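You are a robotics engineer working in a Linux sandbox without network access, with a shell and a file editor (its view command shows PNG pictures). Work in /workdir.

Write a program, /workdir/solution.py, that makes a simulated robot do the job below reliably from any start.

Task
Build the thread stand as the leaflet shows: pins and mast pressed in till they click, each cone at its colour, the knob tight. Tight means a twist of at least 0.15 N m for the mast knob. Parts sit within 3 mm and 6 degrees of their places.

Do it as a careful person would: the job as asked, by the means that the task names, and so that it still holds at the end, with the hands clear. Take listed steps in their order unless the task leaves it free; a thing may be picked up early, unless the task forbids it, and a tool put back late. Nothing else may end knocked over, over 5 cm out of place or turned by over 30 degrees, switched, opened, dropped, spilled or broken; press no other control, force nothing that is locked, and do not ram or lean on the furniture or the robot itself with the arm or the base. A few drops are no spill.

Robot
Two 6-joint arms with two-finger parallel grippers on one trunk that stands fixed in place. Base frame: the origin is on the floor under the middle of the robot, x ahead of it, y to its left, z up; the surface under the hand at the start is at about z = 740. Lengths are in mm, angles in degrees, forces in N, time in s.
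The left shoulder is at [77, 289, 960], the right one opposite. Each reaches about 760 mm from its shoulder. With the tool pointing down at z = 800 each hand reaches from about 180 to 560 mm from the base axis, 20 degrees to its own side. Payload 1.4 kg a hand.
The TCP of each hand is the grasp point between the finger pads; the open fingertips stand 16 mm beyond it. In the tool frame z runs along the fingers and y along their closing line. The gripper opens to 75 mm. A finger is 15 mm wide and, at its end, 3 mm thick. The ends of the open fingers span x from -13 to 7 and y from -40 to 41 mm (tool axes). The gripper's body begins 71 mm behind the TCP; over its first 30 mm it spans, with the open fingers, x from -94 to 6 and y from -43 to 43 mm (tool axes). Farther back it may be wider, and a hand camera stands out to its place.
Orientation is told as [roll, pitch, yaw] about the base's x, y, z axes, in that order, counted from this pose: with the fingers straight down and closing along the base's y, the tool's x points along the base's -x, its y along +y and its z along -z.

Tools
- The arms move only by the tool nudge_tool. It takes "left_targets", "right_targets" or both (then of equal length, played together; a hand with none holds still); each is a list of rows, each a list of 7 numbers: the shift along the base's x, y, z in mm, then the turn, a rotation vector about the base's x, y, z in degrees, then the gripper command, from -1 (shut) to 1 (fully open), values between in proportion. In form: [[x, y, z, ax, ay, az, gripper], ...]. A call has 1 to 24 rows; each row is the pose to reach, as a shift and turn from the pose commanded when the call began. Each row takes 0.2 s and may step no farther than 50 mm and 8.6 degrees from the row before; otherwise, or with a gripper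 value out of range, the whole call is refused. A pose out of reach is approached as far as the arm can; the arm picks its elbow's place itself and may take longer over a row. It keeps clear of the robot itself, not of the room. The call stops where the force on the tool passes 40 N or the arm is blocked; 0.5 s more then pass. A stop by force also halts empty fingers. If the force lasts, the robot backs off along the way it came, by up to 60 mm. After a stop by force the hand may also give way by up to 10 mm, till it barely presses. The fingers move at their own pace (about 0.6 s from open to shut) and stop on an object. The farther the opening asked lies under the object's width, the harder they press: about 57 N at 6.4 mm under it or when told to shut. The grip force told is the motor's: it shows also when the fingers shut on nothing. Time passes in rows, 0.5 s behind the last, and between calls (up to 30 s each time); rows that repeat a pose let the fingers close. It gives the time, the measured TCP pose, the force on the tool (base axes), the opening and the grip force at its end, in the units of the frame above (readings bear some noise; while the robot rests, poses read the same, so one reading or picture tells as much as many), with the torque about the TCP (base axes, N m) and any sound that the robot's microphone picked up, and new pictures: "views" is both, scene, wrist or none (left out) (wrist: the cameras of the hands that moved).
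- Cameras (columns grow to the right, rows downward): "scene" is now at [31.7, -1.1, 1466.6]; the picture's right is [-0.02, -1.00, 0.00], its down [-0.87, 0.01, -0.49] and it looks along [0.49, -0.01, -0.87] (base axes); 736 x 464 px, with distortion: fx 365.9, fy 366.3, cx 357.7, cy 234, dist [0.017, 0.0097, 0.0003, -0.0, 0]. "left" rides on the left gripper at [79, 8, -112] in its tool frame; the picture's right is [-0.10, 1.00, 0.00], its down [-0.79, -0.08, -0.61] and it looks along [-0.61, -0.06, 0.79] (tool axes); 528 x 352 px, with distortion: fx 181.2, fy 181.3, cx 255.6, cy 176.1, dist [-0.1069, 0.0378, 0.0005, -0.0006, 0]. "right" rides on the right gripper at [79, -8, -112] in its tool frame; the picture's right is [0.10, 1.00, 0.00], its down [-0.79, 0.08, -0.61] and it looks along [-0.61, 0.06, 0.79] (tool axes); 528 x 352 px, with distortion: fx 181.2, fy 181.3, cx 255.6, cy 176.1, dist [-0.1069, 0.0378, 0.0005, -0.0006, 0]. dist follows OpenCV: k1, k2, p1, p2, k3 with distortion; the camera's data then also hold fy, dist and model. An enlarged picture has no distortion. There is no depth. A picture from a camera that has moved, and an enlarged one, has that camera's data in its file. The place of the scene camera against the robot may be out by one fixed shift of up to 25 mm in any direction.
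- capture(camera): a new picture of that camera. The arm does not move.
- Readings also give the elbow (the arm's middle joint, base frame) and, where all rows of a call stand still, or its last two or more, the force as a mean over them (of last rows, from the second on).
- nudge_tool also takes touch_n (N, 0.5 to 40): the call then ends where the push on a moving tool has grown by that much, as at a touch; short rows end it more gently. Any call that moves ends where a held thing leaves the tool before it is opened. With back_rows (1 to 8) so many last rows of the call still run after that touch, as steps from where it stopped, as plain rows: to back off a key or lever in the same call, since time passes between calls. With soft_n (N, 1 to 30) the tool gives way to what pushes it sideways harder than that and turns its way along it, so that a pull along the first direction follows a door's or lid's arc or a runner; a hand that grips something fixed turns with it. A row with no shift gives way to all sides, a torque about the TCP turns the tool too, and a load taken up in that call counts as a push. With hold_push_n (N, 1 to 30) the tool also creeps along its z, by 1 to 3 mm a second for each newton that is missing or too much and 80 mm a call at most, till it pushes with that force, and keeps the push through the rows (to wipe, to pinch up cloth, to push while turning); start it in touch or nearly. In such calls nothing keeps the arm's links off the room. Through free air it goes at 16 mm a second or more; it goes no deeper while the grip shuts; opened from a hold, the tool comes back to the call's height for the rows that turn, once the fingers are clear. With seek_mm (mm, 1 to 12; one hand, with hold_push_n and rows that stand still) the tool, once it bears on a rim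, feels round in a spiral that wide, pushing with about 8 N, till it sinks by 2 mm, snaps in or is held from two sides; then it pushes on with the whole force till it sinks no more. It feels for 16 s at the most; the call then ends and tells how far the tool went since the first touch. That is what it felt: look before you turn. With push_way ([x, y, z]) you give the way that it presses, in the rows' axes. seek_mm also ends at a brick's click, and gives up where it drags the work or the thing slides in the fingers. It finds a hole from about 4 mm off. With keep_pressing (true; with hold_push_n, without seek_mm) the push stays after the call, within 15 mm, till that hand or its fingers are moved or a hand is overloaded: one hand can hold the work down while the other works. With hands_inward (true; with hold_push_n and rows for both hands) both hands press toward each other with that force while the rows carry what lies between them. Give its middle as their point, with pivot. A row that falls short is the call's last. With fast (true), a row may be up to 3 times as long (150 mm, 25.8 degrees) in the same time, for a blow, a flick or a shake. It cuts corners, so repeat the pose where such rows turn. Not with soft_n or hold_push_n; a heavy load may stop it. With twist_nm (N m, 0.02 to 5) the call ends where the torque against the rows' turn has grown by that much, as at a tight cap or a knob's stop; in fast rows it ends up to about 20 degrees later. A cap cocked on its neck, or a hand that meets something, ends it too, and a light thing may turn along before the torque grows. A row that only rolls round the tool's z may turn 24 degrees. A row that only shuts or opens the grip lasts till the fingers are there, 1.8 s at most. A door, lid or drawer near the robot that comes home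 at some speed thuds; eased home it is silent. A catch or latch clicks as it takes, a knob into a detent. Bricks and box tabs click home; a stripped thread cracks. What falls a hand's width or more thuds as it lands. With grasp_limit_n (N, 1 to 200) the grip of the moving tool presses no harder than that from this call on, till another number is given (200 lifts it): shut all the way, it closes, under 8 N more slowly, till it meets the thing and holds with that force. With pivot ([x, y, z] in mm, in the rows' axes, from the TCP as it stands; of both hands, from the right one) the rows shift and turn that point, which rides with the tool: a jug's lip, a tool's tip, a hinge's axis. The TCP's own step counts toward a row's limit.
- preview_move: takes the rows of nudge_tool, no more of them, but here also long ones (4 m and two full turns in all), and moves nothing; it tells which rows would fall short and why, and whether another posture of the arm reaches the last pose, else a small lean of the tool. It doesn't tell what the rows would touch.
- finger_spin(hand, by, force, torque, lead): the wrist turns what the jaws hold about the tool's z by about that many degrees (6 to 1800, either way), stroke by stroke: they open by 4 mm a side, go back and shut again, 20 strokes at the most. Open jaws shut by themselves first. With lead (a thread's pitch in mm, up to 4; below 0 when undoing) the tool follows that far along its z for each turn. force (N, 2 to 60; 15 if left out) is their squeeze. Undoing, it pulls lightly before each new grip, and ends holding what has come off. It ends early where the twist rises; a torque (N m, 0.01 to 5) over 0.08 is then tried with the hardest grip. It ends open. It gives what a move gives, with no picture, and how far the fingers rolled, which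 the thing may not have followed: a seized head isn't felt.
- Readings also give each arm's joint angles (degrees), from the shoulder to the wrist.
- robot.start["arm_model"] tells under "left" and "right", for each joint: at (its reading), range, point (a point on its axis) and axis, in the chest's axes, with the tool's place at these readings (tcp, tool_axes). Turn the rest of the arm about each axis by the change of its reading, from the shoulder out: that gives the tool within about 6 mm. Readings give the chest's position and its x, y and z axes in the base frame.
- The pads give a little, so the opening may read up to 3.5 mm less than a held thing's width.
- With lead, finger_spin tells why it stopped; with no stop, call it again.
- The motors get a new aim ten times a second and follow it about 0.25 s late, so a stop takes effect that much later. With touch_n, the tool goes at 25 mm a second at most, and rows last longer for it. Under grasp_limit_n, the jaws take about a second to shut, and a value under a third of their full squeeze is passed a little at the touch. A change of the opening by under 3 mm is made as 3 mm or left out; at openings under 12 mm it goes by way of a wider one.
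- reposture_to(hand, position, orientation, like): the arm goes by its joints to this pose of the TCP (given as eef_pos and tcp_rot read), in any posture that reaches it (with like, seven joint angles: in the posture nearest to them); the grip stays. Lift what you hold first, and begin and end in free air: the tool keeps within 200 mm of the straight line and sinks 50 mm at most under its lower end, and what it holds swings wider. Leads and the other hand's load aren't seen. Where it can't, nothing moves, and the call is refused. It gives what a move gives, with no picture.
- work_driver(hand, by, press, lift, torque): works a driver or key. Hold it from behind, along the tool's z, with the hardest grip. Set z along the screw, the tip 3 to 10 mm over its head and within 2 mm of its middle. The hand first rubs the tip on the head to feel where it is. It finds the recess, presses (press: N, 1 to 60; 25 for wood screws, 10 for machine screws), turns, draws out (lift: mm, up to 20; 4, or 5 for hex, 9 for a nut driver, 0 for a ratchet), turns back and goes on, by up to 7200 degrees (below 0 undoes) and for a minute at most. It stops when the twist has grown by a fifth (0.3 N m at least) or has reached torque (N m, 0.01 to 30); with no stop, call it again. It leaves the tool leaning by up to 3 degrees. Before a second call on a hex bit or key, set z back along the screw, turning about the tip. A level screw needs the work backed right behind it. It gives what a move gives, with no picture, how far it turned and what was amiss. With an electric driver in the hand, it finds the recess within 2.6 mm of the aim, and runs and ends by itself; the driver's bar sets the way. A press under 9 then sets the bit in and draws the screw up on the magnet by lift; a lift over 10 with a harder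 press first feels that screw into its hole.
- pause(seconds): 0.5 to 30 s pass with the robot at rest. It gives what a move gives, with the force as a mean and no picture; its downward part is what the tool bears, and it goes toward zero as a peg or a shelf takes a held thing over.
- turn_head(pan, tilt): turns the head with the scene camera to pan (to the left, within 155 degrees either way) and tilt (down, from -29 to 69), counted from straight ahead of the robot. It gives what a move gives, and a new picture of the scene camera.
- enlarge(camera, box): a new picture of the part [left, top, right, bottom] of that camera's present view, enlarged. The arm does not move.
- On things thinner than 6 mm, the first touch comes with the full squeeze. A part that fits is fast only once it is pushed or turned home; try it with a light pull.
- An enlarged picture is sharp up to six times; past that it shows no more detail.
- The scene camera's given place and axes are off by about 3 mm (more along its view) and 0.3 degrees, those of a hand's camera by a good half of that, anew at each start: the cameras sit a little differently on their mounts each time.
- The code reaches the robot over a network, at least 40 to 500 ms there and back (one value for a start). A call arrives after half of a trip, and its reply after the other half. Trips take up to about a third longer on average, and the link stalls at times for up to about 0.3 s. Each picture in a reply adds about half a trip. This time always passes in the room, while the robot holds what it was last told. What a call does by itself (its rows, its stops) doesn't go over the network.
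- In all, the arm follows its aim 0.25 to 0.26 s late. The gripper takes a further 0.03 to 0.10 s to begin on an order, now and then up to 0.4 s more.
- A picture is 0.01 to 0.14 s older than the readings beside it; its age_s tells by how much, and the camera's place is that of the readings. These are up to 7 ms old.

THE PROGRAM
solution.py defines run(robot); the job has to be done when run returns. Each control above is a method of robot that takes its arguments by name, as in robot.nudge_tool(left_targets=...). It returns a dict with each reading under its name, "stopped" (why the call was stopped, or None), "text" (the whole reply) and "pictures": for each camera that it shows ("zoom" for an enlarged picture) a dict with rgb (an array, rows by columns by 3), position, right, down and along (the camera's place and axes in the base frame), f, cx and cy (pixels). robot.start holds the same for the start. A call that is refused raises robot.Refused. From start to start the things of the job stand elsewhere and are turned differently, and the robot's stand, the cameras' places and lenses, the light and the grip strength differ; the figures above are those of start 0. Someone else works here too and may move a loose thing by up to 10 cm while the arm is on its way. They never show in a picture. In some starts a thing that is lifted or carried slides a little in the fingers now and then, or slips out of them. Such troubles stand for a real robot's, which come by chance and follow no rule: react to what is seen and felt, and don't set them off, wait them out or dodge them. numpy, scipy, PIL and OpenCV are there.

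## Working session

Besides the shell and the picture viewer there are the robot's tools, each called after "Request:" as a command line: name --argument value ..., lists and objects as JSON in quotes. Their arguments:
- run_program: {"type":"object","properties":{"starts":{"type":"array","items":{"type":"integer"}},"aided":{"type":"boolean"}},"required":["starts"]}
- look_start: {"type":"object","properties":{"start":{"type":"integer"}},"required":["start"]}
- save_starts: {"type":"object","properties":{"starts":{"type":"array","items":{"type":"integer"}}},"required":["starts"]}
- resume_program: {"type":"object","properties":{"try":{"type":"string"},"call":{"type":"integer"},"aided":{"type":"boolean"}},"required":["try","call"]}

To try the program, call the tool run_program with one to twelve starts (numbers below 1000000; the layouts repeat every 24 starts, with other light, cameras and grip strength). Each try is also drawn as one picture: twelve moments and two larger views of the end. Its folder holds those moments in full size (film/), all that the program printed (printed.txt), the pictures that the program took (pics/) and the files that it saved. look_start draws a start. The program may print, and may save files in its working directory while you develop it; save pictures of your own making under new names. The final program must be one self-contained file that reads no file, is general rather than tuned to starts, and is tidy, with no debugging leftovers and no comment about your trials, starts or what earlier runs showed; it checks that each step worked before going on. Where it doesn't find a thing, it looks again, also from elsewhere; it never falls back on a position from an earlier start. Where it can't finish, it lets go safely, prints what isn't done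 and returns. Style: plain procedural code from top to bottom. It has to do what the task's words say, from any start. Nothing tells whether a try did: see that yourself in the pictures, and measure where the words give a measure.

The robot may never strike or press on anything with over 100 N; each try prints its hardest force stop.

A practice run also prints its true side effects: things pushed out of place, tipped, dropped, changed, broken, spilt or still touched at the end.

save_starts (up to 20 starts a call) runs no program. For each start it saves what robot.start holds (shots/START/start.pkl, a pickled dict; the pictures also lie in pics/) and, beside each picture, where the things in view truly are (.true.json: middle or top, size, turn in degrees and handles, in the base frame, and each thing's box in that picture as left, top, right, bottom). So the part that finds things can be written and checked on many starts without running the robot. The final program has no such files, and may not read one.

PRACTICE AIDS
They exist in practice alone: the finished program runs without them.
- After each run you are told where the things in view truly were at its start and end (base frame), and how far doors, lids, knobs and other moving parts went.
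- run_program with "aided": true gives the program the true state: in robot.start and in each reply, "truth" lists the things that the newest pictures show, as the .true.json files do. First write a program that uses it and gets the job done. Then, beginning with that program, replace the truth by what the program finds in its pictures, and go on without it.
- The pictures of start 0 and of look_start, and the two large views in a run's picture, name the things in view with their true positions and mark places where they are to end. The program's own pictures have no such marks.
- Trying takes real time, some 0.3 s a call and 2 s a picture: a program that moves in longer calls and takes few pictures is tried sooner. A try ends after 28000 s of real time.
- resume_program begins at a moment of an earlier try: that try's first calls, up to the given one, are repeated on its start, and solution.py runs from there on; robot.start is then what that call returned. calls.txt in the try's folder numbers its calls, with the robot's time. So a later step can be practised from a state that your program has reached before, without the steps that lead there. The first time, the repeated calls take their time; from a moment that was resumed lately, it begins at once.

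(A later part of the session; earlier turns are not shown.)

View /workdir/dev/a.png

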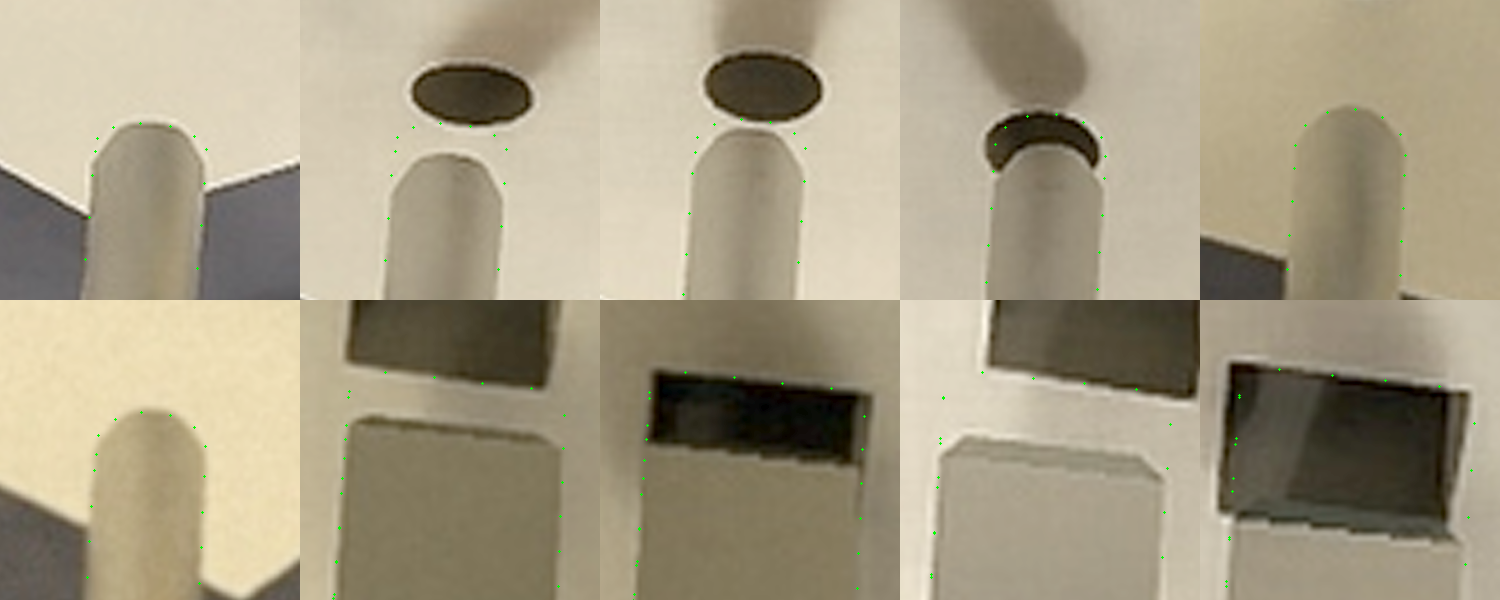

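```bash
cd /workdir/dev; wc -l src/*; cat src/05_dev.py src/10_head.py src/20_arms.py
```

```text
   90 src/05_dev.py
  111 src/10_head.py
  195 src/20_arms.py
  167 src/30_cameras.py
  237 src/40_shapes.py
  194 src/50_base.py
  313 src/60_parts.py
  148 src/70_plan.py
  256 src/80_handling.py
   95 src/85_survey.py
  105 src/88_knob.py
  145 src/90_job.py
 2056 total
import pickle, time
import numpy as np, cv2
np.set_printoptions(precision=1, suppress=True, linewidth=220)
LOGF = []
def log(*a):
    if not LOGF: LOGF.append(open('log.txt', 'w'))
    t = S.get('reading', {}).get('time', 0)
    print(f'[{S.get("calls",0)} {t:.0f}s]', *[round(float(x), 2) if isinstance(x, (float, np.floating)) else x for x in a], file=LOGF[0], flush=True)
def dump(name, view, *edge_sets):
    im = np.ascontiguousarray(view['rgb'][:, :, ::-1])
    for k, e in enumerate(edge_sets):
        if len(e):
            for p in project(view, e[:, :3]): cv2.circle(im, tuple(np.round(np.clip(p,-999,9999)).astype(int)), 1 if k else 0, [(255, 0, 255), (0, 255, 0), (0, 0, 255)][k % 3], -1)
    cv2.imwrite(f'{S.get("calls",0):04d}_{name}.jpg', im, [1, 88])
def drawn(thing, view, pose=None):
    t = thing if pose is None else dict(thing, pose=pose)
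    e = placed(outline(t, view['pose'][0], 3), t['pose']); return e[visible(view, e, [thing])]
def pack(v):
    if v is None: return None
    if 'jpg' not in v: v['jpg'] = cv2.imencode('.jpg', v['rgb'], [1, 96])[1]
    if 'blocked' in v and 'png' not in v: v['png'] = cv2.imencode('.png', v['blocked'])[1]
    return {k: x for k, x in v.items() if k not in ('image', 'hsv', 'even', 'rgb', 'blocked')}
def unpack(v):
    if v is None: return None
    v = dict(v); v['rgb'] = cv2.imdecode(v['jpg'], 1); v['image'] = cv2.GaussianBlur(v['rgb'].astype(np.float32) / 255, (0, 0), .6)
    v['blocked'] = cv2.imdecode(v['png'], 0) if 'png' in v else hand_mask(v) if v.get('camera') in HANDS and not isinstance(S[v['camera']]['holds'], int) else np.zeros(v['rgb'].shape[:2], np.uint8)
    return v
def keep(name, view, **more):
    ix = lambda t: next((i for i, p in enumerate(S['parts']) if p is t), None)
    light = lambda t: {k: (pack(x) if k == 'view' else x) for k, x in t.items()}
    st = {k: S[k] for k in S if k not in ('robot', 'truth', 'second')}
    st['fixed'] = [light(t) for t in S['fixed']]; st['parts'] = [light(t) for t in S['parts']]; st['head'] = pack(S['head'])
    st['reading'] = {k: x for k, x in S['reading'].items() if k not in ('pictures', 'arm_model')}
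    for h in HANDS: st[h] = dict(S[h], holds=ix(S[h]['holds']), lens=pack(S[h]['lens']))
    if 'thing' in more: more['thing'] = ix(more['thing'])
    if 'second' in more: more['second'] = pack(more['second'])
    pickle.dump(dict(S=st, view=pack(view), **more), open(f'{S.get("calls",0):04d}_{name}.pkl', 'wb'))
def restore(data, robot=None):
    d = pickle.load(open(data, 'rb')) if isinstance(data, str) else pickle.loads(data); S.clear(); S.update(d['S']); S['head'] = unpack(S['head'])
    for t in S['fixed'] + S['parts']: t['view'] = unpack(t.get('view'))
    for h in HANDS: S[h]['lens'] = unpack(S[h]['lens']); S[h]['holds'] = None if S[h]['holds'] is None else S['parts'][S[h]['holds']]
    S['second'] = unpack(d.get('second'))
    if robot is not None: S['robot'] = Spy(robot)
    return unpack(d['view']), (S['parts'][d['thing']] if d.get('thing') is not None else None)
def note(what, *a):
    if what in ('settle', 'travel', 'say'): log(what, *a)
    if what == 'locate':
        view, edges, spread, x, share, count = a
        log('locate', view['camera'], 'WIDE' if spread > 1 else '', x, share, count)
    if what == 'located' and not a[0]['located']: log('locate FAILED'); dump('nolocate', a[0], marks_in(a[0]))
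    if what == 'take':
        hand, thing, view, pose, share, sure = a
        log('take', tint_of(thing), difference(pose, thing['pose']), share, sure); dump('take', view, drawn(thing, view), drawn(thing, view, pose)); keep('take', view, thing=thing)
    if what == 'held':
        hand, thing, view, pose, share = a; t = inverse(tool(hand))
        log('held', tint_of(thing), difference(compose(t, pose), compose(t, thing['pose'])), share, 'w', opening(hand)); dump('held', view, drawn(thing, view), drawn(thing, view, pose)); keep('held', view, thing=thing)
    if what == 'state': state(*a)
    if what == 'look':
        hand, thing = a; p = held_pose(hand); v = close_up(hand, hull_of(dict(thing, pose=p)), 20); dump('put', v, drawn(thing, v, p))
    if what == 'press':
        hand, force, goal, give = a; r = S['reading']; q = read_angles(hand)
        state(hand, f'press {force}', goal)
        _, J = jacobian(lambda x: difference(forward(hand, x), forward(hand, q)), q)
        tau = np.degrees(J[:3].T @ r[hand + '_force']) / 1000 + J[3:].T @ r[hand + '_ft_torque']
        log('   lead', joints(hand, S[hand]['command'])[0] - q, 'tau', tau, 'off', q - joints_for(hand, goal)[0])
    if what == 'plan':
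        m = a[0]; h = m['hand']
        one = lambda t: f"tilt {np.degrees(np.arccos(-t[1][2,2])):.0f} margin {reach_margin(h,t):.0f} J {joints_for(h,t)[0].round()}"
        log('==== PLAN', tint_of(m['thing']), h, m['cost'], 'from', (m['thing']['pose'][0] - S['base'][0]).round(), 'up' if is_upright(m['thing']) else 'LYING', 'to', (m['place'][0] - S['base'][0]).round(), 'last' if m['last'] else 'VIA', 'grip', compose(inverse(m['thing']['pose']), m['take'])[0], one(m['take']), '>', one(m['give']), f'cpu {time.process_time():.0f}')
    if what == 'found':
        thing, view, score = a; log('found', tint_of(thing), score, *([(thing['pose'][0] - S['base'][0]).round(), thing['pose'][1][:, 2]] if thing['pose'] else []))
    if what == 'view':
        name, view, things = a; dump(name, view, *[np.vstack([drawn(t, view) for t in things if t['pose'] is not None] + [np.zeros((0, 12))])]); keep(name, view)
class Spy:
    def __init__(s, robot): s.r = robot; s.start = robot.start; s.Refused = robot.Refused
    def __getattr__(s, name):
        def call(**kw):
            S['calls'] = S.get('calls', 0) + 1
            r = getattr(s.r, name)(**kw)
            if name == 'nudge_tool':
                with open('trace.pkl', 'ab') as f: pickle.dump((S['calls'], kw, {k: x for k, x in r.items() if k not in ('pictures', 'text', 'truth')}, {h: (S[h]['command'], S[h]['shoulder']) for h in HANDS}), f)
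            if 'truth' in r: S['truth'] = r['truth']
            known = ('time', 'left_', 'right_', 'chest', 'head', 'left joints', 'right joints')
            extra = [l for l in r['text'].split('\n') if not l.startswith(known)]
            if name != 'enlarge' and (extra or r['stopped']): log('  SAYS', name, r['stopped'], '|', ' | '.join(l for l in extra if not r['stopped'] or r['stopped'] not in l))
            return r
        return call
def state(hand, tag='', goal=None):
    r = S['reading']; t = tool(hand)
    log(tag, hand, 'at', t[0], 'miss' if goal else '', difference(t, goal) if goal else '', 'F', r[hand + '_force'], 'T', r[hand + '_ft_torque'], 'w', r[hand + '_gripper_width'], 'g', r[hand + '_grip_force'])
"""Builds the thread stand of the leaflet with two soft arms.

Everything is measured in pictures.  The head camera finds the base and the parts; the hand cameras
find the base again and so tell where the hands truly are, which the motors' readings do not.
Lengths are in mm, angles in degrees.
"""
import functools
import itertools

import cv2
import numpy as np
from scipy.linalg import block_diag
from scipy.ndimage import gaussian_filter1d

UP = np.array([0., 0., 1.])
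EYE3 = np.eye(3)
DOWN = np.diag([-1., 1., -1.])
HANDS = ('left', 'right')

# Heights of the table, the mat on it and the top of the stand's base.
TABLE, MAT, DECK = 740., 751., 769.
PIN_HOLES = (122., 52., -52., -122.)

# The state of a run: the robot, its last reading, both arms and all that has been found.
S = {}


class Trouble(Exception):
    """A step did not work out."""


# ---------------------------------------------------------------- geometry

def turn(vector):
    return cv2.Rodrigues(np.radians(np.asarray(vector, float)))[0]


def turn_of(matrix):
    return np.degrees(cv2.Rodrigues(np.asarray(matrix, float))[0].ravel())


def length(vector):
    return float(np.linalg.norm(vector))


def unit(vector):
    return vector / max(length(vector), 1e-9)


def heading(vector):
    return float(np.degrees(np.arctan2(vector[1], vector[0])))


def wrapped(angle, period=360.):
    return (angle + period / 2) % period - period / 2


def about_z(angle):
    return turn([0, 0, angle])


def leaning(yaw, tilt):
    """The tool pointing down, its tip swung outward by tilt toward the direction yaw."""
    return about_z(yaw) @ turn([0, -tilt, 0]) @ DOWN


def swing(start, end):
    """The shortest turn that brings one direction onto another."""
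    axis = np.cross(start, end)
    return turn(unit(axis) * np.degrees(np.arctan2(length(axis), start @ end)))


def compose(a, b):
    """A pose is a place and three axes; both may be stacks of many."""
    return a[0] + (a[1] @ np.asarray(b[0], float)[..., None])[..., 0], a[1] @ b[1]


def inverse(a):
    back = np.swapaxes(a[1], -1, -2)
    return -(back @ a[0][..., None])[..., 0], back


def stacked(poses):
    return np.array([pose[0] for pose in poses]), np.array([pose[1] for pose in poses])


def raised(pose, height):
    return pose[0] + height * UP, pose[1]


def shifted(pose, shift):
    return pose[0] + shift, pose[1]


def between(a, b, share):
    return a[0] + share * (b[0] - a[0]), turn(share * turn_of(b[1] @ a[1].T)) @ a[1]


def difference(a, b):
    """The shift and the turn that lead from pose b to pose a."""
    return np.r_[a[0] - b[0], turn_of(a[1] @ b[1].T)]


def displaced(pose, step):
    return pose[0] + step[:3], turn(step[3:]) @ pose[1]


def jacobian(function, x, step=1e-3):
    value = function(x)
    return value, np.stack([(function(x + step * e) - value) / step for e in np.eye(len(x))], -1)


# ---------------------------------------------------------------- the arms

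UPPER_ARM, FOREARM, FOREARM_BEND, WRIST = 264., 252.24, 13.76, 74.
TCP_FROM_WRIST = np.array([44., 0., 166.3])
JOINT_LOW = np.array([-140., -80., 2., -88., 2., -118.])
JOINT_HIGH = np.array([140., 115., 175., 88., 178., 118.])
JOINT_PLAY = np.array([.05, .27, .12, .52, .52, .55])

# Spread of the errors of a reading: six joint offsets, a shift, the camera's mount (shift and turn)
# and a remainder (shift and turn) that holds only near the present posture.
ERROR_SPREAD = np.array([.6, .6, .6, 3, 3, 3, 15, 15, 15, .4, .4, .4, .3, .3, .3, .7, .7, .7, .17, .17, .17])

# What play in the joints or a load can add to that remainder.
SLACK = np.r_[np.zeros(15), 3, 3, 3, .8, .8, .8]


def side_of(hand):
    return 1. if hand == 'right' else -1.


def other(hand):
    return 'left' if hand == 'right' else 'right'


def shoulder(hand):
    return S[hand]['shoulder']


def joints(hand, pose):
    """The joint angles for a read pose, and how far the arm is stretched between shoulder and wrist."""
    side = side_of(hand)
    x, y, z = np.moveaxis(pose[0] - pose[1] @ TCP_FROM_WRIST - shoulder(hand), -1, 0)
    azimuth = np.arctan2(y, x)
    ahead, left, up = np.moveaxis(pose[1], (-2, -1), (0, 1))
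    outward = np.cos(azimuth) * ahead + np.sin(azimuth) * left
    across = np.cos(azimuth) * left - np.sin(azimuth) * ahead
    sway = -np.arcsin(np.clip(across[2], -1, 1))
    pitch = np.arctan2(outward[2], up[2]) % (2 * np.pi)
    roll = np.arctan2(across[0], across[1])
    out, high = np.hypot(x, y) - 20 - WRIST * np.sin(pitch), z - WRIST * np.cos(pitch)
    stretch = np.hypot(out, high)
    bend = np.arccos(np.clip((stretch ** 2 - UPPER_ARM ** 2 - FOREARM ** 2) / (2 * UPPER_ARM * FOREARM), -1, 1))
    lift = np.arctan2(out, high) - np.arctan2(FOREARM * np.sin(bend), UPPER_ARM + FOREARM * np.cos(bend))
    elbow = bend + np.radians(FOREARM_BEND)
    angles = [side * azimuth, lift, elbow, pitch - lift - elbow, np.pi / 2 + side * sway, side * roll]
    return np.degrees(np.stack(angles, -1)), stretch


def forward(hand, angles):
    side = side_of(hand)
    slopes = np.radians([angles[1], angles[1] + angles[2] - FOREARM_BEND, angles[1:4].sum()])
    links = np.array([UPPER_ARM, FOREARM, WRIST])
    plane = about_z(side * angles[0])
    axes = plane @ turn([0, angles[1:4].sum(), 0]) @ turn([side * (angles[4] - 90), 0, 0]) @ about_z(side * angles[5])
    wrist = shoulder(hand) + plane @ [20 + links @ np.sin(slopes), 0, links @ np.cos(slopes)]
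    return wrist + axes @ TCP_FROM_WRIST, axes


def true_of(hand, read, errors=None):
    """Where the tool truly is at a read pose."""
    e = S[hand]['errors'] if errors is None else errors
    place, axes = forward(hand, joints(hand, read)[0] + e[:6])
    return displaced((place + e[6:9] + axes @ e[9:12], axes @ turn(e[12:15])), e[15:])


def joints_for(hand, true):
    """The joint readings at which the tool truly has a pose, and the arm's stretch there."""
    e = S[hand]['errors']
    place, axes = displaced(true, -e[15:])
    axes = axes @ turn(-e[12:15])
    angles, stretch = joints(hand, (place - e[6:9] - axes @ e[9:12], axes))
    return angles - e[:6], stretch


def reach_margin(hand, true):
    """What is left to the arm's limits at a pose, in mm of stretch or thirds of a degree."""
    angles, stretch = joints_for(hand, true)
    angular = 3 * np.minimum(angles - JOINT_LOW, JOINT_HIGH - angles).min(-1)
    return np.minimum(np.minimum(512 - stretch, stretch - 170), angular)


def reading(hand):
    roll, pitch, yaw = S['reading'][hand + '_tcp_rot']
    axes = about_z(yaw) @ turn([0, pitch, 0]) @ turn([roll, 0, 0]) @ DOWN
    return np.array(S['reading'][hand + '_eef_pos'], float), axes


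def tool(hand):
    return true_of(hand, reading(hand))


def opening(hand):
    return float(S['reading'][hand + '_gripper_width'])


def start_arms():
    for hand in HANDS:
        start = S['robot'].start
        picture = start['pictures'][hand]
        read = reading(hand)
        mount = compose(inverse(read), camera_pose(picture))
        axis = np.array(start['chest position'], float) + start['arm_model'][hand]['point'][0]
        S[hand] = dict(
            shoulder=np.array([axis[0], axis[1], start['chest position'][2]]), command=read, grip=1., holds=None,
            lost=False, errors=np.zeros(21), doubt=np.diag(ERROR_SPREAD ** 2), checked_at=None, lens=picture,
            mount=mount, told_mount=mount)


def read_angles(hand):
    return joints(hand, reading(hand))[0]


def send(hand, reads, grips=None, views='none', **options):
    """Plays read poses, 24 rows to a call, till something stops the hand; returns the last reply."""
    arm = S[hand]
    grips = [arm['grip']] * len(reads) if grips is None else grips
    for first in range(0, len(reads), 24):
        last = min(first + 24, len(reads)) - 1
        rows = [[float(v) for v in (*difference(reads[k], arm['command']), grips[k])] for k in range(first, last + 1)]
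        S['reading'] = reply = S['robot'].nudge_tool(**{hand + '_targets': rows}, views=views, **options)
        S['heard'] += reply['text'].partition('heard:')[2].partition('\n')[0]
        arm['command'], arm['grip'] = reads[last], grips[last]
        if reply['stopped']:
            arm['command'] = reading(hand)
            arm['lost'] = arm['lost'] or 'left the tool' in reply['stopped']
            break
    return reply


def rows_to(start, end, shift=48., angle=8.3):
    step = difference(end, start)
    count = int(np.ceil(max(length(step[:3]) / shift, length(step[3:]) / angle, 1e-6)))
    return [between(start, end, (k + 1) / count) for k in range(count)]


def drive(hand, postures, rest=1, **options):
    """Commands one set of joint angles after the other, and repeats the last."""
    reads = [S[hand]['command']]
    for angles in postures:
        reads += rows_to(reads[-1], forward(hand, angles))
    return send(hand, reads[1:] + reads[-1:] * rest, **options)


def move(hand, *poses, shift=38., **options):
    """Moves through true poses, with a little more for the joints' friction; returns why it stopped."""
    path = [tool(hand)]
    for pose in poses:
        path += rows_to(path[-1], pose, shift, 7.)
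    angles = joints_for(hand, stacked(path))[0]
    return drive(hand, angles[1:] + JOINT_PLAY * np.clip(np.diff(angles, axis=0) / .1, -1, 1), **options)['stopped']


def anchor(hand):
    """In free air the command cannot lie farther off than the joints' friction allows; the rest is sag or drift."""
    angles = read_angles(hand)
    lead = joints(hand, S[hand]['command'])[0] - angles
    S[hand]['command'] = forward(hand, angles + np.clip(lead, -JOINT_PLAY, JOINT_PLAY))


def miss_of(hand, goal, point):
    """The way from a point of the tool to where a pose would have it."""
    return compose(goal, (point, EYE3))[0] - compose(tool(hand), (point, EYE3))[0]


def joint_slopes(hand, angles, point):
    """How a point of the tool moves with each joint, in mm a degree."""
    return jacobian(lambda a: compose(forward(hand, a), (point, EYE3))[0], angles)[1]


def settle(hand, goal, within=1., point=(0, 0, 0), along=UP, tries=12):
    """Creeps up to a true pose till a point of the tool is near a line through its place, or the tool touches.

    The wrist's joints stick too much for small steps, so these are left to the first three.
    """
    for attempt in range(tries):
        anchor(hand)
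        angles, miss = read_angles(hand), miss_of(hand, goal, point)
        askew = length(difference(goal, tool(hand))[3:]) > 1.2 + attempt / 10
        if length(miss - miss[2] * along) < within + attempt / 15 and abs(miss[2]) < 1.5 + attempt / 10 and not askew:
            break
        way = joints_for(hand, goal)[0] - angles
        if not askew:
            way = np.r_[.8 * np.linalg.solve(joint_slopes(hand, angles, point)[:, :3], miss), 0, 0, 0]
        if drive(hand, [angles + way + JOINT_PLAY * np.clip(way / .1, -1, 1)], rest=2, touch_n=10)['stopped']:
            break
    note('settle', hand, attempt, miss - miss[2] * along, miss[2], difference(goal, tool(hand))[3:])  #DEV


def grip_for(width):
    return float(np.clip(width / 37.5 - 1, -1, 1))


def set_opening(hand, width, **options):
    return send(hand, [S[hand]['command']] * 2, [grip_for(width)] * 2, **options)
```

```bash
cd /workdir/dev; cat src/30_cameras.py src/40_shapes.py
```

```text
# ---------------------------------------------------------------- cameras and edges

GREY = np.array([.33, .34, .33])


def camera_pose(picture):
    axes = np.stack([picture['right'], picture['down'], picture['along']], 1)
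    u, _, v = np.linalg.svd(axes)
    return np.array(picture['position'], float), u @ v


def project(view, points, pose=None):
    place, axes = view['pose'] if pose is None else pose
    local = (np.asarray(points, float) - place) @ axes
    depth = np.maximum(local[..., 2], 1.)
    x, y = local[..., 0] / depth, local[..., 1] / depth
    if 'dist' in view:
        r2 = np.minimum(x * x + y * y, 4.)
        k = 1 + r2 * (view['dist'][0] + r2 * view['dist'][1])
        x, y = k * x, k * y
    return np.stack([view['f'] * x + view['cx'], view.get('fy', view['f']) * y + view['cy']], -1)


def in_view(view, points, border=4):
    height, width = view['rgb'].shape[:2]
    pixels = project(view, points)
    ray = np.asarray(points, float) - view['pose'][0]
    ahead = ray @ view['pose'][1][:, 2] > .4 * np.linalg.norm(ray, axis=-1)
    return ahead & (pixels >= border).all(-1) & (pixels <= [width - 1 - border, height - 1 - border]).all(-1)


def on_level(view, pixels, height):
    """The points at a height that pixels of an undistorted view show."""
    pixels = np.asarray(pixels, float)
    local = np.concatenate([(pixels - [view['cx'], view['cy']]) / view['f'], np.ones(pixels.shape[:-1] + (1,))], -1)
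    rays = local @ view['pose'][1].T
    return view['pose'][0] + rays * ((height - view['pose'][0][2]) / np.minimum(rays[..., 2], -.02))[..., None]


def view_of(picture, camera):
    """A picture with its camera's true pose, as far as that is known."""
    view = dict(picture, camera=camera, cx=picture['cx'] - .5, cy=picture['cy'] - .5,
                image=cv2.GaussianBlur(picture['rgb'].astype(np.float32) / 255, (0, 0), .6))
    if camera == 'scene':
        view['pose'] = displaced(camera_pose(picture), S['head_error'])
    else:
        view['read'] = compose(camera_pose(picture), inverse(S[camera]['told_mount']))
        view['pose'] = compose(true_of(camera, view['read']), S[camera]['mount'])
    view['blocked'] = hand_mask(view)
    return view


def lens_of(camera):
    return S['head'] if camera == 'scene' else S[camera]['lens']


def enlarged(camera, box=None):
    """A sharp picture of a box of a camera's view, or of all of it."""
    height, width = lens_of(camera)['rgb'].shape[:2]
    left, top, right, bottom = (0, 0, width - 1, height - 1) if box is None else box
    wide = min(max(right - left, (bottom - top) * width / height, width / 6), width - 1)
    high = wide * (height - 1) / (width - 1)
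    x = np.clip((left + right - wide) / 2, 0, width - 1 - wide)
    y = np.clip((top + bottom - high) / 2, 0, height - 1 - high)
    reply = S['robot'].enlarge(camera=camera, box=[float(v) for v in (x, y, x + wide, y + high)])
    return view_of(reply['pictures']['zoom'], camera)


def close_up(camera, points, margin=10.):
    """A sharp picture that just shows the points, with a margin in mm round them."""
    lens = lens_of(camera)
    pose = displaced(camera_pose(lens), S['head_error']) if camera == 'scene' else compose(tool(camera), S[camera]['mount'])
    points = np.atleast_2d(points)
    pixels = project(lens, points, pose)
    spare = margin * lens['f'] / np.linalg.norm(points - pose[0], axis=1).min()
    return enlarged(camera, np.r_[pixels.min(0) - spare, pixels.max(0) + spare])


# An edge sample is a row: its point, the way out of the shape, the way along the edge, and the colour
# step expected on the way out (zeros: any step).

def line_edge(start, end, outward, spacing, step=(0, 0, 0)):
    start, end = np.asarray(start, float), np.asarray(end, float)
    count = max(2, int(length(end - start) / spacing))
    points = start + ((np.arange(count) + .7) / (count + .4))[:, None] * (end - start)
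    return np.c_[points, np.tile(np.r_[outward, unit(end - start), step], (count, 1))]


def box_edges(x0, x1, y0, y1, z, spacing, step=(0, 0, 0)):
    return np.vstack([line_edge((x0, y0, z), (x1, y0, z), (0, -1, 0), spacing, step),
                      line_edge((x1, y0, z), (x1, y1, z), (1, 0, 0), spacing, step),
                      line_edge((x1, y1, z), (x0, y1, z), (0, 1, 0), spacing, step),
                      line_edge((x0, y1, z), (x0, y0, z), (-1, 0, 0), spacing, step)])


def ring_edge(centre, radius, count, step=(0, 0, 0)):
    angles = (np.arange(count) + .5) * 2 * np.pi / count
    outward = np.c_[np.cos(angles), np.sin(angles), np.zeros(count)]
    return np.c_[centre + radius * outward, outward, np.cross(UP, outward), np.tile(step, (count, 1))]


def placed(edges, pose):
    place, axes = pose
    return np.c_[edges[:, :3] @ axes.T + place, edges[:, 3:6] @ axes.T, edges[:, 6:9] @ axes.T, edges[:, 9:]]


def edge_normals(view, edges, pose=None):
    pixels = project(view, edges[:, :3], pose)
    along = project(view, edges[:, :3] + .05 * edges[:, 6:9], pose) - pixels
    outward = project(view, edges[:, :3] + .05 * edges[:, 3:6], pose) - pixels
    normals = np.c_[along[:, 1], -along[:, 0]] / np.maximum(np.linalg.norm(along, axis=1), 1e-9)[:, None]
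    return pixels, normals * np.where((normals * outward).sum(1) < 0, -1, 1)[:, None]


def find_edges(view, edges, reach, pose=None):
    """Looks across each edge sample, by up to reach pixels: the pixels found, their normals, which were."""
    pixels, normals = edge_normals(view, edges, pose)
    offsets = np.arange(-np.ceil(reach) - 2, np.ceil(reach) + 2.1, .5)
    spots = (pixels[:, None] + offsets[:, None] * normals[:, None]).astype(np.float32)
    colours = cv2.remap(view['image'], spots[..., 0], spots[..., 1], cv2.INTER_LINEAR, borderMode=cv2.BORDER_REPLICATE)
    slopes = 2 * gaussian_filter1d(colours, max(1.6, reach / 5), axis=1, order=1)
    signed = edges[:, 9:].any(1)[:, None]
    strength = np.where(signed, (slopes * edges[:, None, 9:]).sum(2), .6 * np.linalg.norm(slopes, axis=2))
    before, here, after = strength[:, 3:-5], strength[:, 4:-4], strength[:, 5:-3]
    score = np.where((here >= before) & (here > after) & (here > .008), np.sqrt(np.abs(here)), 0)
    best = (score * np.exp(-.5 * (offsets[4:-4] / reach) ** 2)).argmax(1)
    rows = np.arange(len(edges))
    a, b, c = before[rows, best], here[rows, best], after[rows, best]
    offset = offsets[4:-4][best] + np.clip(.25 * (a - c) / np.minimum(a - 2 * b + c, -1e-9), -.5, .5)
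    return pixels + offset[:, None] * normals, normals, score[rows, best] > 0


def fit_edges(scenes, prior, reaches, start=None):
    """Fits numbers with a prior spread (a covariance) to edges in pictures.

    scenes(x) lists (view, edges, camera pose); the reaches are pixels of the sharpest view.  Returns the numbers,
    what the pictures alone tell of them (an information matrix), and the share and the number of the samples
    that lie on an edge.
    """
    stiffness = np.linalg.inv(prior)
    x = np.zeros(len(prior)) if start is None else np.array(start, float)
    told, good = 0 * prior, np.zeros(0, bool)
    for reach in reaches:
        shown = [scene for scene in scenes(x) if len(scene[1])]
        if not shown:
            break
        sizes = [view['f'] / np.linalg.norm(edges[:, :3] - pose[0], axis=1).min() for view, edges, pose in shown]
        found = [find_edges(view, edges, max(1.5, reach * size / max(sizes)), pose)
                 for (view, edges, pose), size in zip(shown, sizes)]
        pixels, normals, seen = (np.concatenate(part) for part in zip(*found))

        def misses(numbers):
            drawn = np.vstack([project(view, edges[:, :3], pose) for view, edges, pose in scenes(numbers)])
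            return ((drawn - pixels) * normals).sum(1)

        miss, slope = jacobian(misses, x)
        scale = max(.35, reach / 4)
        step = np.zeros(len(x))
        for _ in range(6):
            weight = seen / (1 + ((miss + slope @ step) / scale) ** 2) / (2.5 * scale) ** 2
            told = slope.T * weight @ slope
            step = -np.linalg.solve(told + stiffness, slope.T * weight @ miss + stiffness @ x)
        x = x + step
        good = seen & (np.abs(miss + slope @ step) < 1.)
    return x, told, float(good.mean()) if len(good) else 0., int(good.sum())


# ---------------------------------------------------------------- shapes

# A thing is a dict with its kind and its pose: the middle of its foot, and its axes with z along it.
# It is made of pieces, each from one height to another: round with two radii, or square with two half sides.
SHAPES = {
    'pin': (('round', 0, 74, 4, 4), ('round', 74, 82, 4, 1.5)),
    'disc': (('round', 0, 4.8, 24.8, 24.8),),
    'holder': (('round', 0, 9.5, 12.5, 12.5), ('round', 9.5, 30.2, 12.5, 9.5)),
    'cone': (('round', 0, 75.5, 24.2, 17.2), ('round', 75.5, 86, 9, 8.5)),
    'mast': (('square', 0, 160.3, 5, 7), ('square', 160.3, 165, 4, 4), ('round', 165, 176.5, 3, 3)),
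    'bar': (('square', 0, 8, 9, 138),),
    'knob': (('round', 0, 6, 7, 7), ('round', 6, 16.3, 12.7, 12.7), ('round', 16.3, 19.3, 11.5, 7.9)),
    'base': (('square', 0, 18, 45.5, 158),),
    'rack': (('square', 0, 20.4, 14, 82),),
    'block': (('square', 0, 23, 18, 20),),
    'cleats': (('square', 0, 10, 54, 166),),
    'mat': (('square', 0, 11, 174, 374),),
    'leaflet': (('square', 0, 302, 1, 212),),
    'plate': (('square', 0, 150, 150, 415),),
}

# The mouths of the holes in a thing: at which height, how far along y, and their radius.
MOUTHS = {
    'disc': ((0, 0, 4.8), (4.8, 0, 4.8)),
    'holder': ((0, 0, 4.4), (30.2, 0, 4.4)),
    'cone': ((0, 0, 14), (86, 0, 6.8)),
    'bar': tuple((z, y, 3.6) for z in (0, 8) for y in PIN_HOLES),
    'knob': ((0, 0, 3.2),),
}


def distance_to(thing, points):
    """How far points lie outside a thing (inside: below zero)."""
    local = (points - thing['pose'][0]) @ thing['pose'][1]
    x, y, z = np.abs(local[..., 0]), np.abs(local[..., 1]), local[..., 2]
    distance = np.inf
    for form, low, high, a, b in SHAPES[thing['kind']]:
        if form == 'round':
            across = np.hypot(x, y) - np.interp(z, (low, high), (a, b))
        else:
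            across = np.hypot(np.maximum(x - a, 0), np.maximum(y - b, 0)) + np.minimum(np.maximum(x - a, y - b), 0)
        along = np.maximum(low - z, z - high)
        outside = np.hypot(np.maximum(across, 0), np.maximum(along, 0))
        distance = np.minimum(distance, outside + np.minimum(np.maximum(across, along), 0))
    return distance


def height_of(kind):
    return SHAPES[kind][-1][2]


def is_round(kind):
    return SHAPES[kind][0][0] == 'round'


@functools.cache
def hull_points(kind):
    """Points all over the outside of a thing, in its own axes."""
    points = []
    for form, low, high, a, b in SHAPES[kind]:
        for share in np.linspace(0, 1, 2 + int((high - low) / 25)):
            z = low + share * (high - low)
            if form == 'round':
                points += list(ring_edge(z * UP, a + share * (b - a), 16 if a > 5 else 8)[:, :3])
            else:
                points += [(x, y, z) for x in (-a, a) for y in np.linspace(-b, b, 2 + int(b / 10))]
    return np.array(points, float)


@functools.cache
def size_of(kind):
    """The radius of a ball that holds a thing."""
    return float(np.linalg.norm(hull_points(kind) - height_of(kind) / 2 * UP, axis=1).max())


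def hull_of(thing):
    return hull_points(thing['kind']) @ thing['pose'][1].T + thing['pose'][0]


def point_of(thing, height):
    return thing['pose'][0] + thing['pose'][1][:, 2] * height


def middle_of(thing):
    return point_of(thing, height_of(thing['kind']) / 2)


def outline(thing, eye, spacing):
    """The edges of a thing that show from a place, in its own axes."""
    kind, eye = thing['kind'], (eye - thing['pose'][0]) @ thing['pose'][1]
    edges = []
    for form, low, high, a, b in SHAPES[kind]:
        if form == 'square':
            edges += [box_edges(-a, a, -b, b, z, spacing) for z in (low, high)]
            edges += [line_edge((x, y, low), (x, y, high), (x, y, 0), spacing) for x in (-a, a) for y in (-b, b)]
            continue
        edges += [ring_edge(z * UP, radius, 4 + int(6.3 * radius / spacing)) for z, radius in ((low, a), (high, b))
                  if kind in ('cone', 'knob') or z in (0, height_of(kind))]
        facing = (a + (b - a) / (high - low) * (eye[2] - low)) / max(length(eye[:2]), 1e-6)
        for side in (-1, 1) if abs(facing) < 1 else ():
            out = about_z(heading(eye) + side * np.degrees(np.arccos(facing)))[:, 0]
            edges.append(line_edge(a * out + low * UP, b * out + high * UP, out, spacing))
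    edges += [ring_edge(np.array([0, y, z]), radius, 4 + int(6.3 * radius / spacing)) for z, y, radius in MOUTHS.get(kind, ())]
    edges = np.vstack(edges)
    rays = eye - edges[:, :3]
    steps = 2 * size_of(kind) * .65 ** np.arange(12)[:, None] / np.linalg.norm(rays, axis=1)[:, None, None]
    depth = distance_to(dict(kind=kind, pose=(np.zeros(3), EYE3)), edges[:, None, :3] + steps * rays[:, None])
    return edges[depth.min(1) > -.12]


# A finger's sections from its tip back: z, the least x and the thickness (tool axes).
FINGER = np.array([(16, -9, 3), (0, -18, 7), (-20, -30, 14), (-42, -48, 24), (-60, -56, 26)], float)

# A finger's outline as its hand's camera sees it: lines from point to point, and the way out along y.
FINGER_OUTLINE = (((4.8, 3.8, 14.8), (4.8, 7.9, -8.2), 1), ((4.8, 9.5, -13.2), (4.8, 15.8, -28.2), 1),
                  ((4.8, 0, 14.8), (-5.7, 0, 14.8), -1), ((-5.7, 0, 14.8), (-25.3, 0, -10.2), -1))

# Boxes round the gripper's body, the wrist and the hand's camera: from and to along the tool's x, y and z.
HAND_BOXES = (((-94, 6), (-55, 55), (-115, -60)), ((-90, 2), (-48, 48), (-240, -115)),
              ((0, 105), (-32, 32), (-145, -90)))


def finger_points(width):
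    """Points all over the two fingers, in the tool's axes."""
    points = []
    for z in (16, 8, 0, -10, -20, -31, -42, -52, -60):
        low, thick = (np.interp(-z, -FINGER[:, 0], FINGER[:, k]) for k in (1, 2))
        points += [(x, y + width / 2, z) for x in np.linspace(low, 5, 2 + int(-low / 15)) for y in (0, thick)]
    return np.array(points), np.array(points) * [1, -1, 1]


def hand_balls(hand):
    """Balls (x, y, z, radius) in the tool's axes that cover the shut hand, and how each goes along as it opens."""
    lens, axes = S[hand]['mount']
    camera = lens - 11 * axes[:, 2]
    body = [(x, y, -73, 12) for x in (-84, -64, -44, -24, -4) for y in (-42, -14, 14, 42)]
    body += [(-44, 0, -112, 32), (-44, 0, -150, 34), (-44, 0, -185, 45), (-85, 0, -105, 18), (*camera, 19)]
    body += [(x, camera[1], -124, 10) for x in (5, 25, 45, 65)]
    fingers = finger_points(0)
    balls = np.vstack([np.c_[np.vstack(fingers), np.zeros(2 * len(fingers[0]))], body])
    return balls, np.r_[np.repeat([.5, -.5], len(fingers[0])), np.zeros(len(body))]


def forearm_points(hand, poses):
    """Points along the forearm and the wrist, for a stack of the tool's poses."""
    first, second, third, fourth = np.radians(joints_for(hand, poses)[0].T[:4])
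    slopes = np.stack([second, second + third - np.radians(FOREARM_BEND), second + third + fourth], 1)
    links = np.array([(UPPER_ARM, FOREARM * share, 0) for share in (.4, .6, .8, 1)] + [(UPPER_ARM, FOREARM, WRIST)]).T
    out, azimuth = 20 + np.sin(slopes) @ links, side_of(hand) * first[:, None]
    points = np.stack([out * np.cos(azimuth), out * np.sin(azimuth), np.cos(slopes) @ links], -1)
    return points + shoulder(hand) + S[hand]['errors'][6:9]


def gaps(points, radii, things, far=40.):
    """For each row of balls, the least gap to any of the things, up to far."""
    least = np.full(len(points), float(far))
    low, high = points.min(1) - radii.max() - far, points.max(1) + radii.max() + far
    for thing in things:
        hull = hull_of(thing)
        rows = np.flatnonzero((low < hull.max(0)).all(1) & (high > hull.min(0)).all(1))
        offsets = np.abs(points[rows] - (hull.max(0) + hull.min(0)) / 2) - np.ptp(hull, axis=0) / 2
        row, column = np.nonzero(np.maximum(np.maximum(offsets[..., 0], offsets[..., 1]), offsets[..., 2]) < radii + far)
        np.minimum.at(least, rows[row], distance_to(thing, points[rows[row], column]) - radii[column])
    return least


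def arm_points(hand, poses, widths):
    """The balls of a hand and its forearm in the room, for a stack of poses: their middles and their radii."""
    balls, spread = hand_balls(hand)
    points = balls[:, :3] @ np.swapaxes(poses[1], 1, 2) + poses[0][:, None]
    points += spread[:, None] * (np.reshape(widths, (-1, 1)) * poses[1][:, :, 1])[:, None]
    forearm = forearm_points(hand, poses)
    return np.concatenate([points, forearm], 1), np.r_[balls[:, 3], np.full(forearm.shape[1], 40.)]


def standing_things(without=()):
    held = [S[hand]['holds'] for hand in HANDS]
    return [thing for thing in S['fixed'] + S['parts']
            if thing['pose'] is not None and not any(thing is t for t in (*without, *held))]


def held_pose(hand, tool_pose=None):
    return compose(tool(hand) if tool_pose is None else tool_pose, S[hand]['holds']['in_hand'])


def bulk(hand, poses):
    """The balls of a hand, its forearm and its load, for a stack of poses: their middles and their radii."""
    points, radii = arm_points(hand, poses, max(opening(hand), 37.5 * (S[hand]['grip'] + 1)))
    held = S[hand]['holds']
    if held is None:
        return points, radii
    load = hull_of(dict(held, pose=held['in_hand'])) @ np.swapaxes(poses[1], 1, 2) + poses[0][:, None]
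    return np.concatenate([points, load], 1), np.r_[radii, np.zeros(load.shape[1])]


def hand_mask(view):
    """Marks the pixels that a hand covers: the camera's own, or for the head camera one that holds a thing."""
    mask = np.zeros(view['rgb'].shape[:2], np.uint8)
    for hand in HANDS:
        own = view['camera'] == hand
        if own or (view['camera'] == 'scene' and S[hand]['holds'] is not None):
            eye = S[hand]['mount'] if own else compose(inverse(tool(hand)), view['pose'])
            boxes = [list(itertools.product(*box)) for box in HAND_BOXES[:1 if own else 3]]
            for piece in (*finger_points(opening(hand)), *boxes):
                corners = np.clip(project(view, piece, eye), -9000, 9000)
                cv2.fillConvexPoly(mask, cv2.convexHull(corners.astype(np.int32)), 1)
            mask = cv2.dilate(mask, np.ones((int(4 * view['f'] / length(eye[0])) | 1,) * 2, np.uint8))
    return mask


def hidden(view, points, without=()):
    """Which points other things or a hand hide in a view."""
    eye = view['pose'][0]
    rays = eye - points
    far = np.linalg.norm(rays, axis=1)
    rays = rays / far[:, None]
    things = [thing for thing in standing_things(without) if thing['kind'] not in ('plate', 'mat', 'cleats')]
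    things += [dict(kind=S[hand]['holds']['kind'], pose=held_pose(hand)) for hand in HANDS
               if S[hand]['holds'] is not None and not any(S[hand]['holds'] is t for t in without)]
    covered = np.zeros(len(points), bool)
    for thing in things:
        size = size_of(thing['kind'])
        closest = ((middle_of(thing) - points) * rays).sum(1)
        near = np.linalg.norm(points + closest[:, None] * rays - middle_of(thing), axis=1) < size + 2
        if near.any():
            steps = np.clip(closest[near, None] + np.arange(-size, size + 3, 3.), 4, far[near, None])
            gaps = distance_to(thing, points[near, None] + steps[..., None] * rays[near, None]).min(1)
            covered[near] |= gaps < (-.5 if thing['kind'] in ('base', 'disc') else 1.)
    u, v = np.clip(project(view, points), 0, np.array(view['blocked'].shape[::-1]) - 1).astype(int).T
    return covered | (view['blocked'][v, u] > 0)


def visible(view, edges, without=()):
    keep = in_view(view, edges[:, :3])
    keep[keep] = ~hidden(view, edges[keep, :3], without)
    return keep
```

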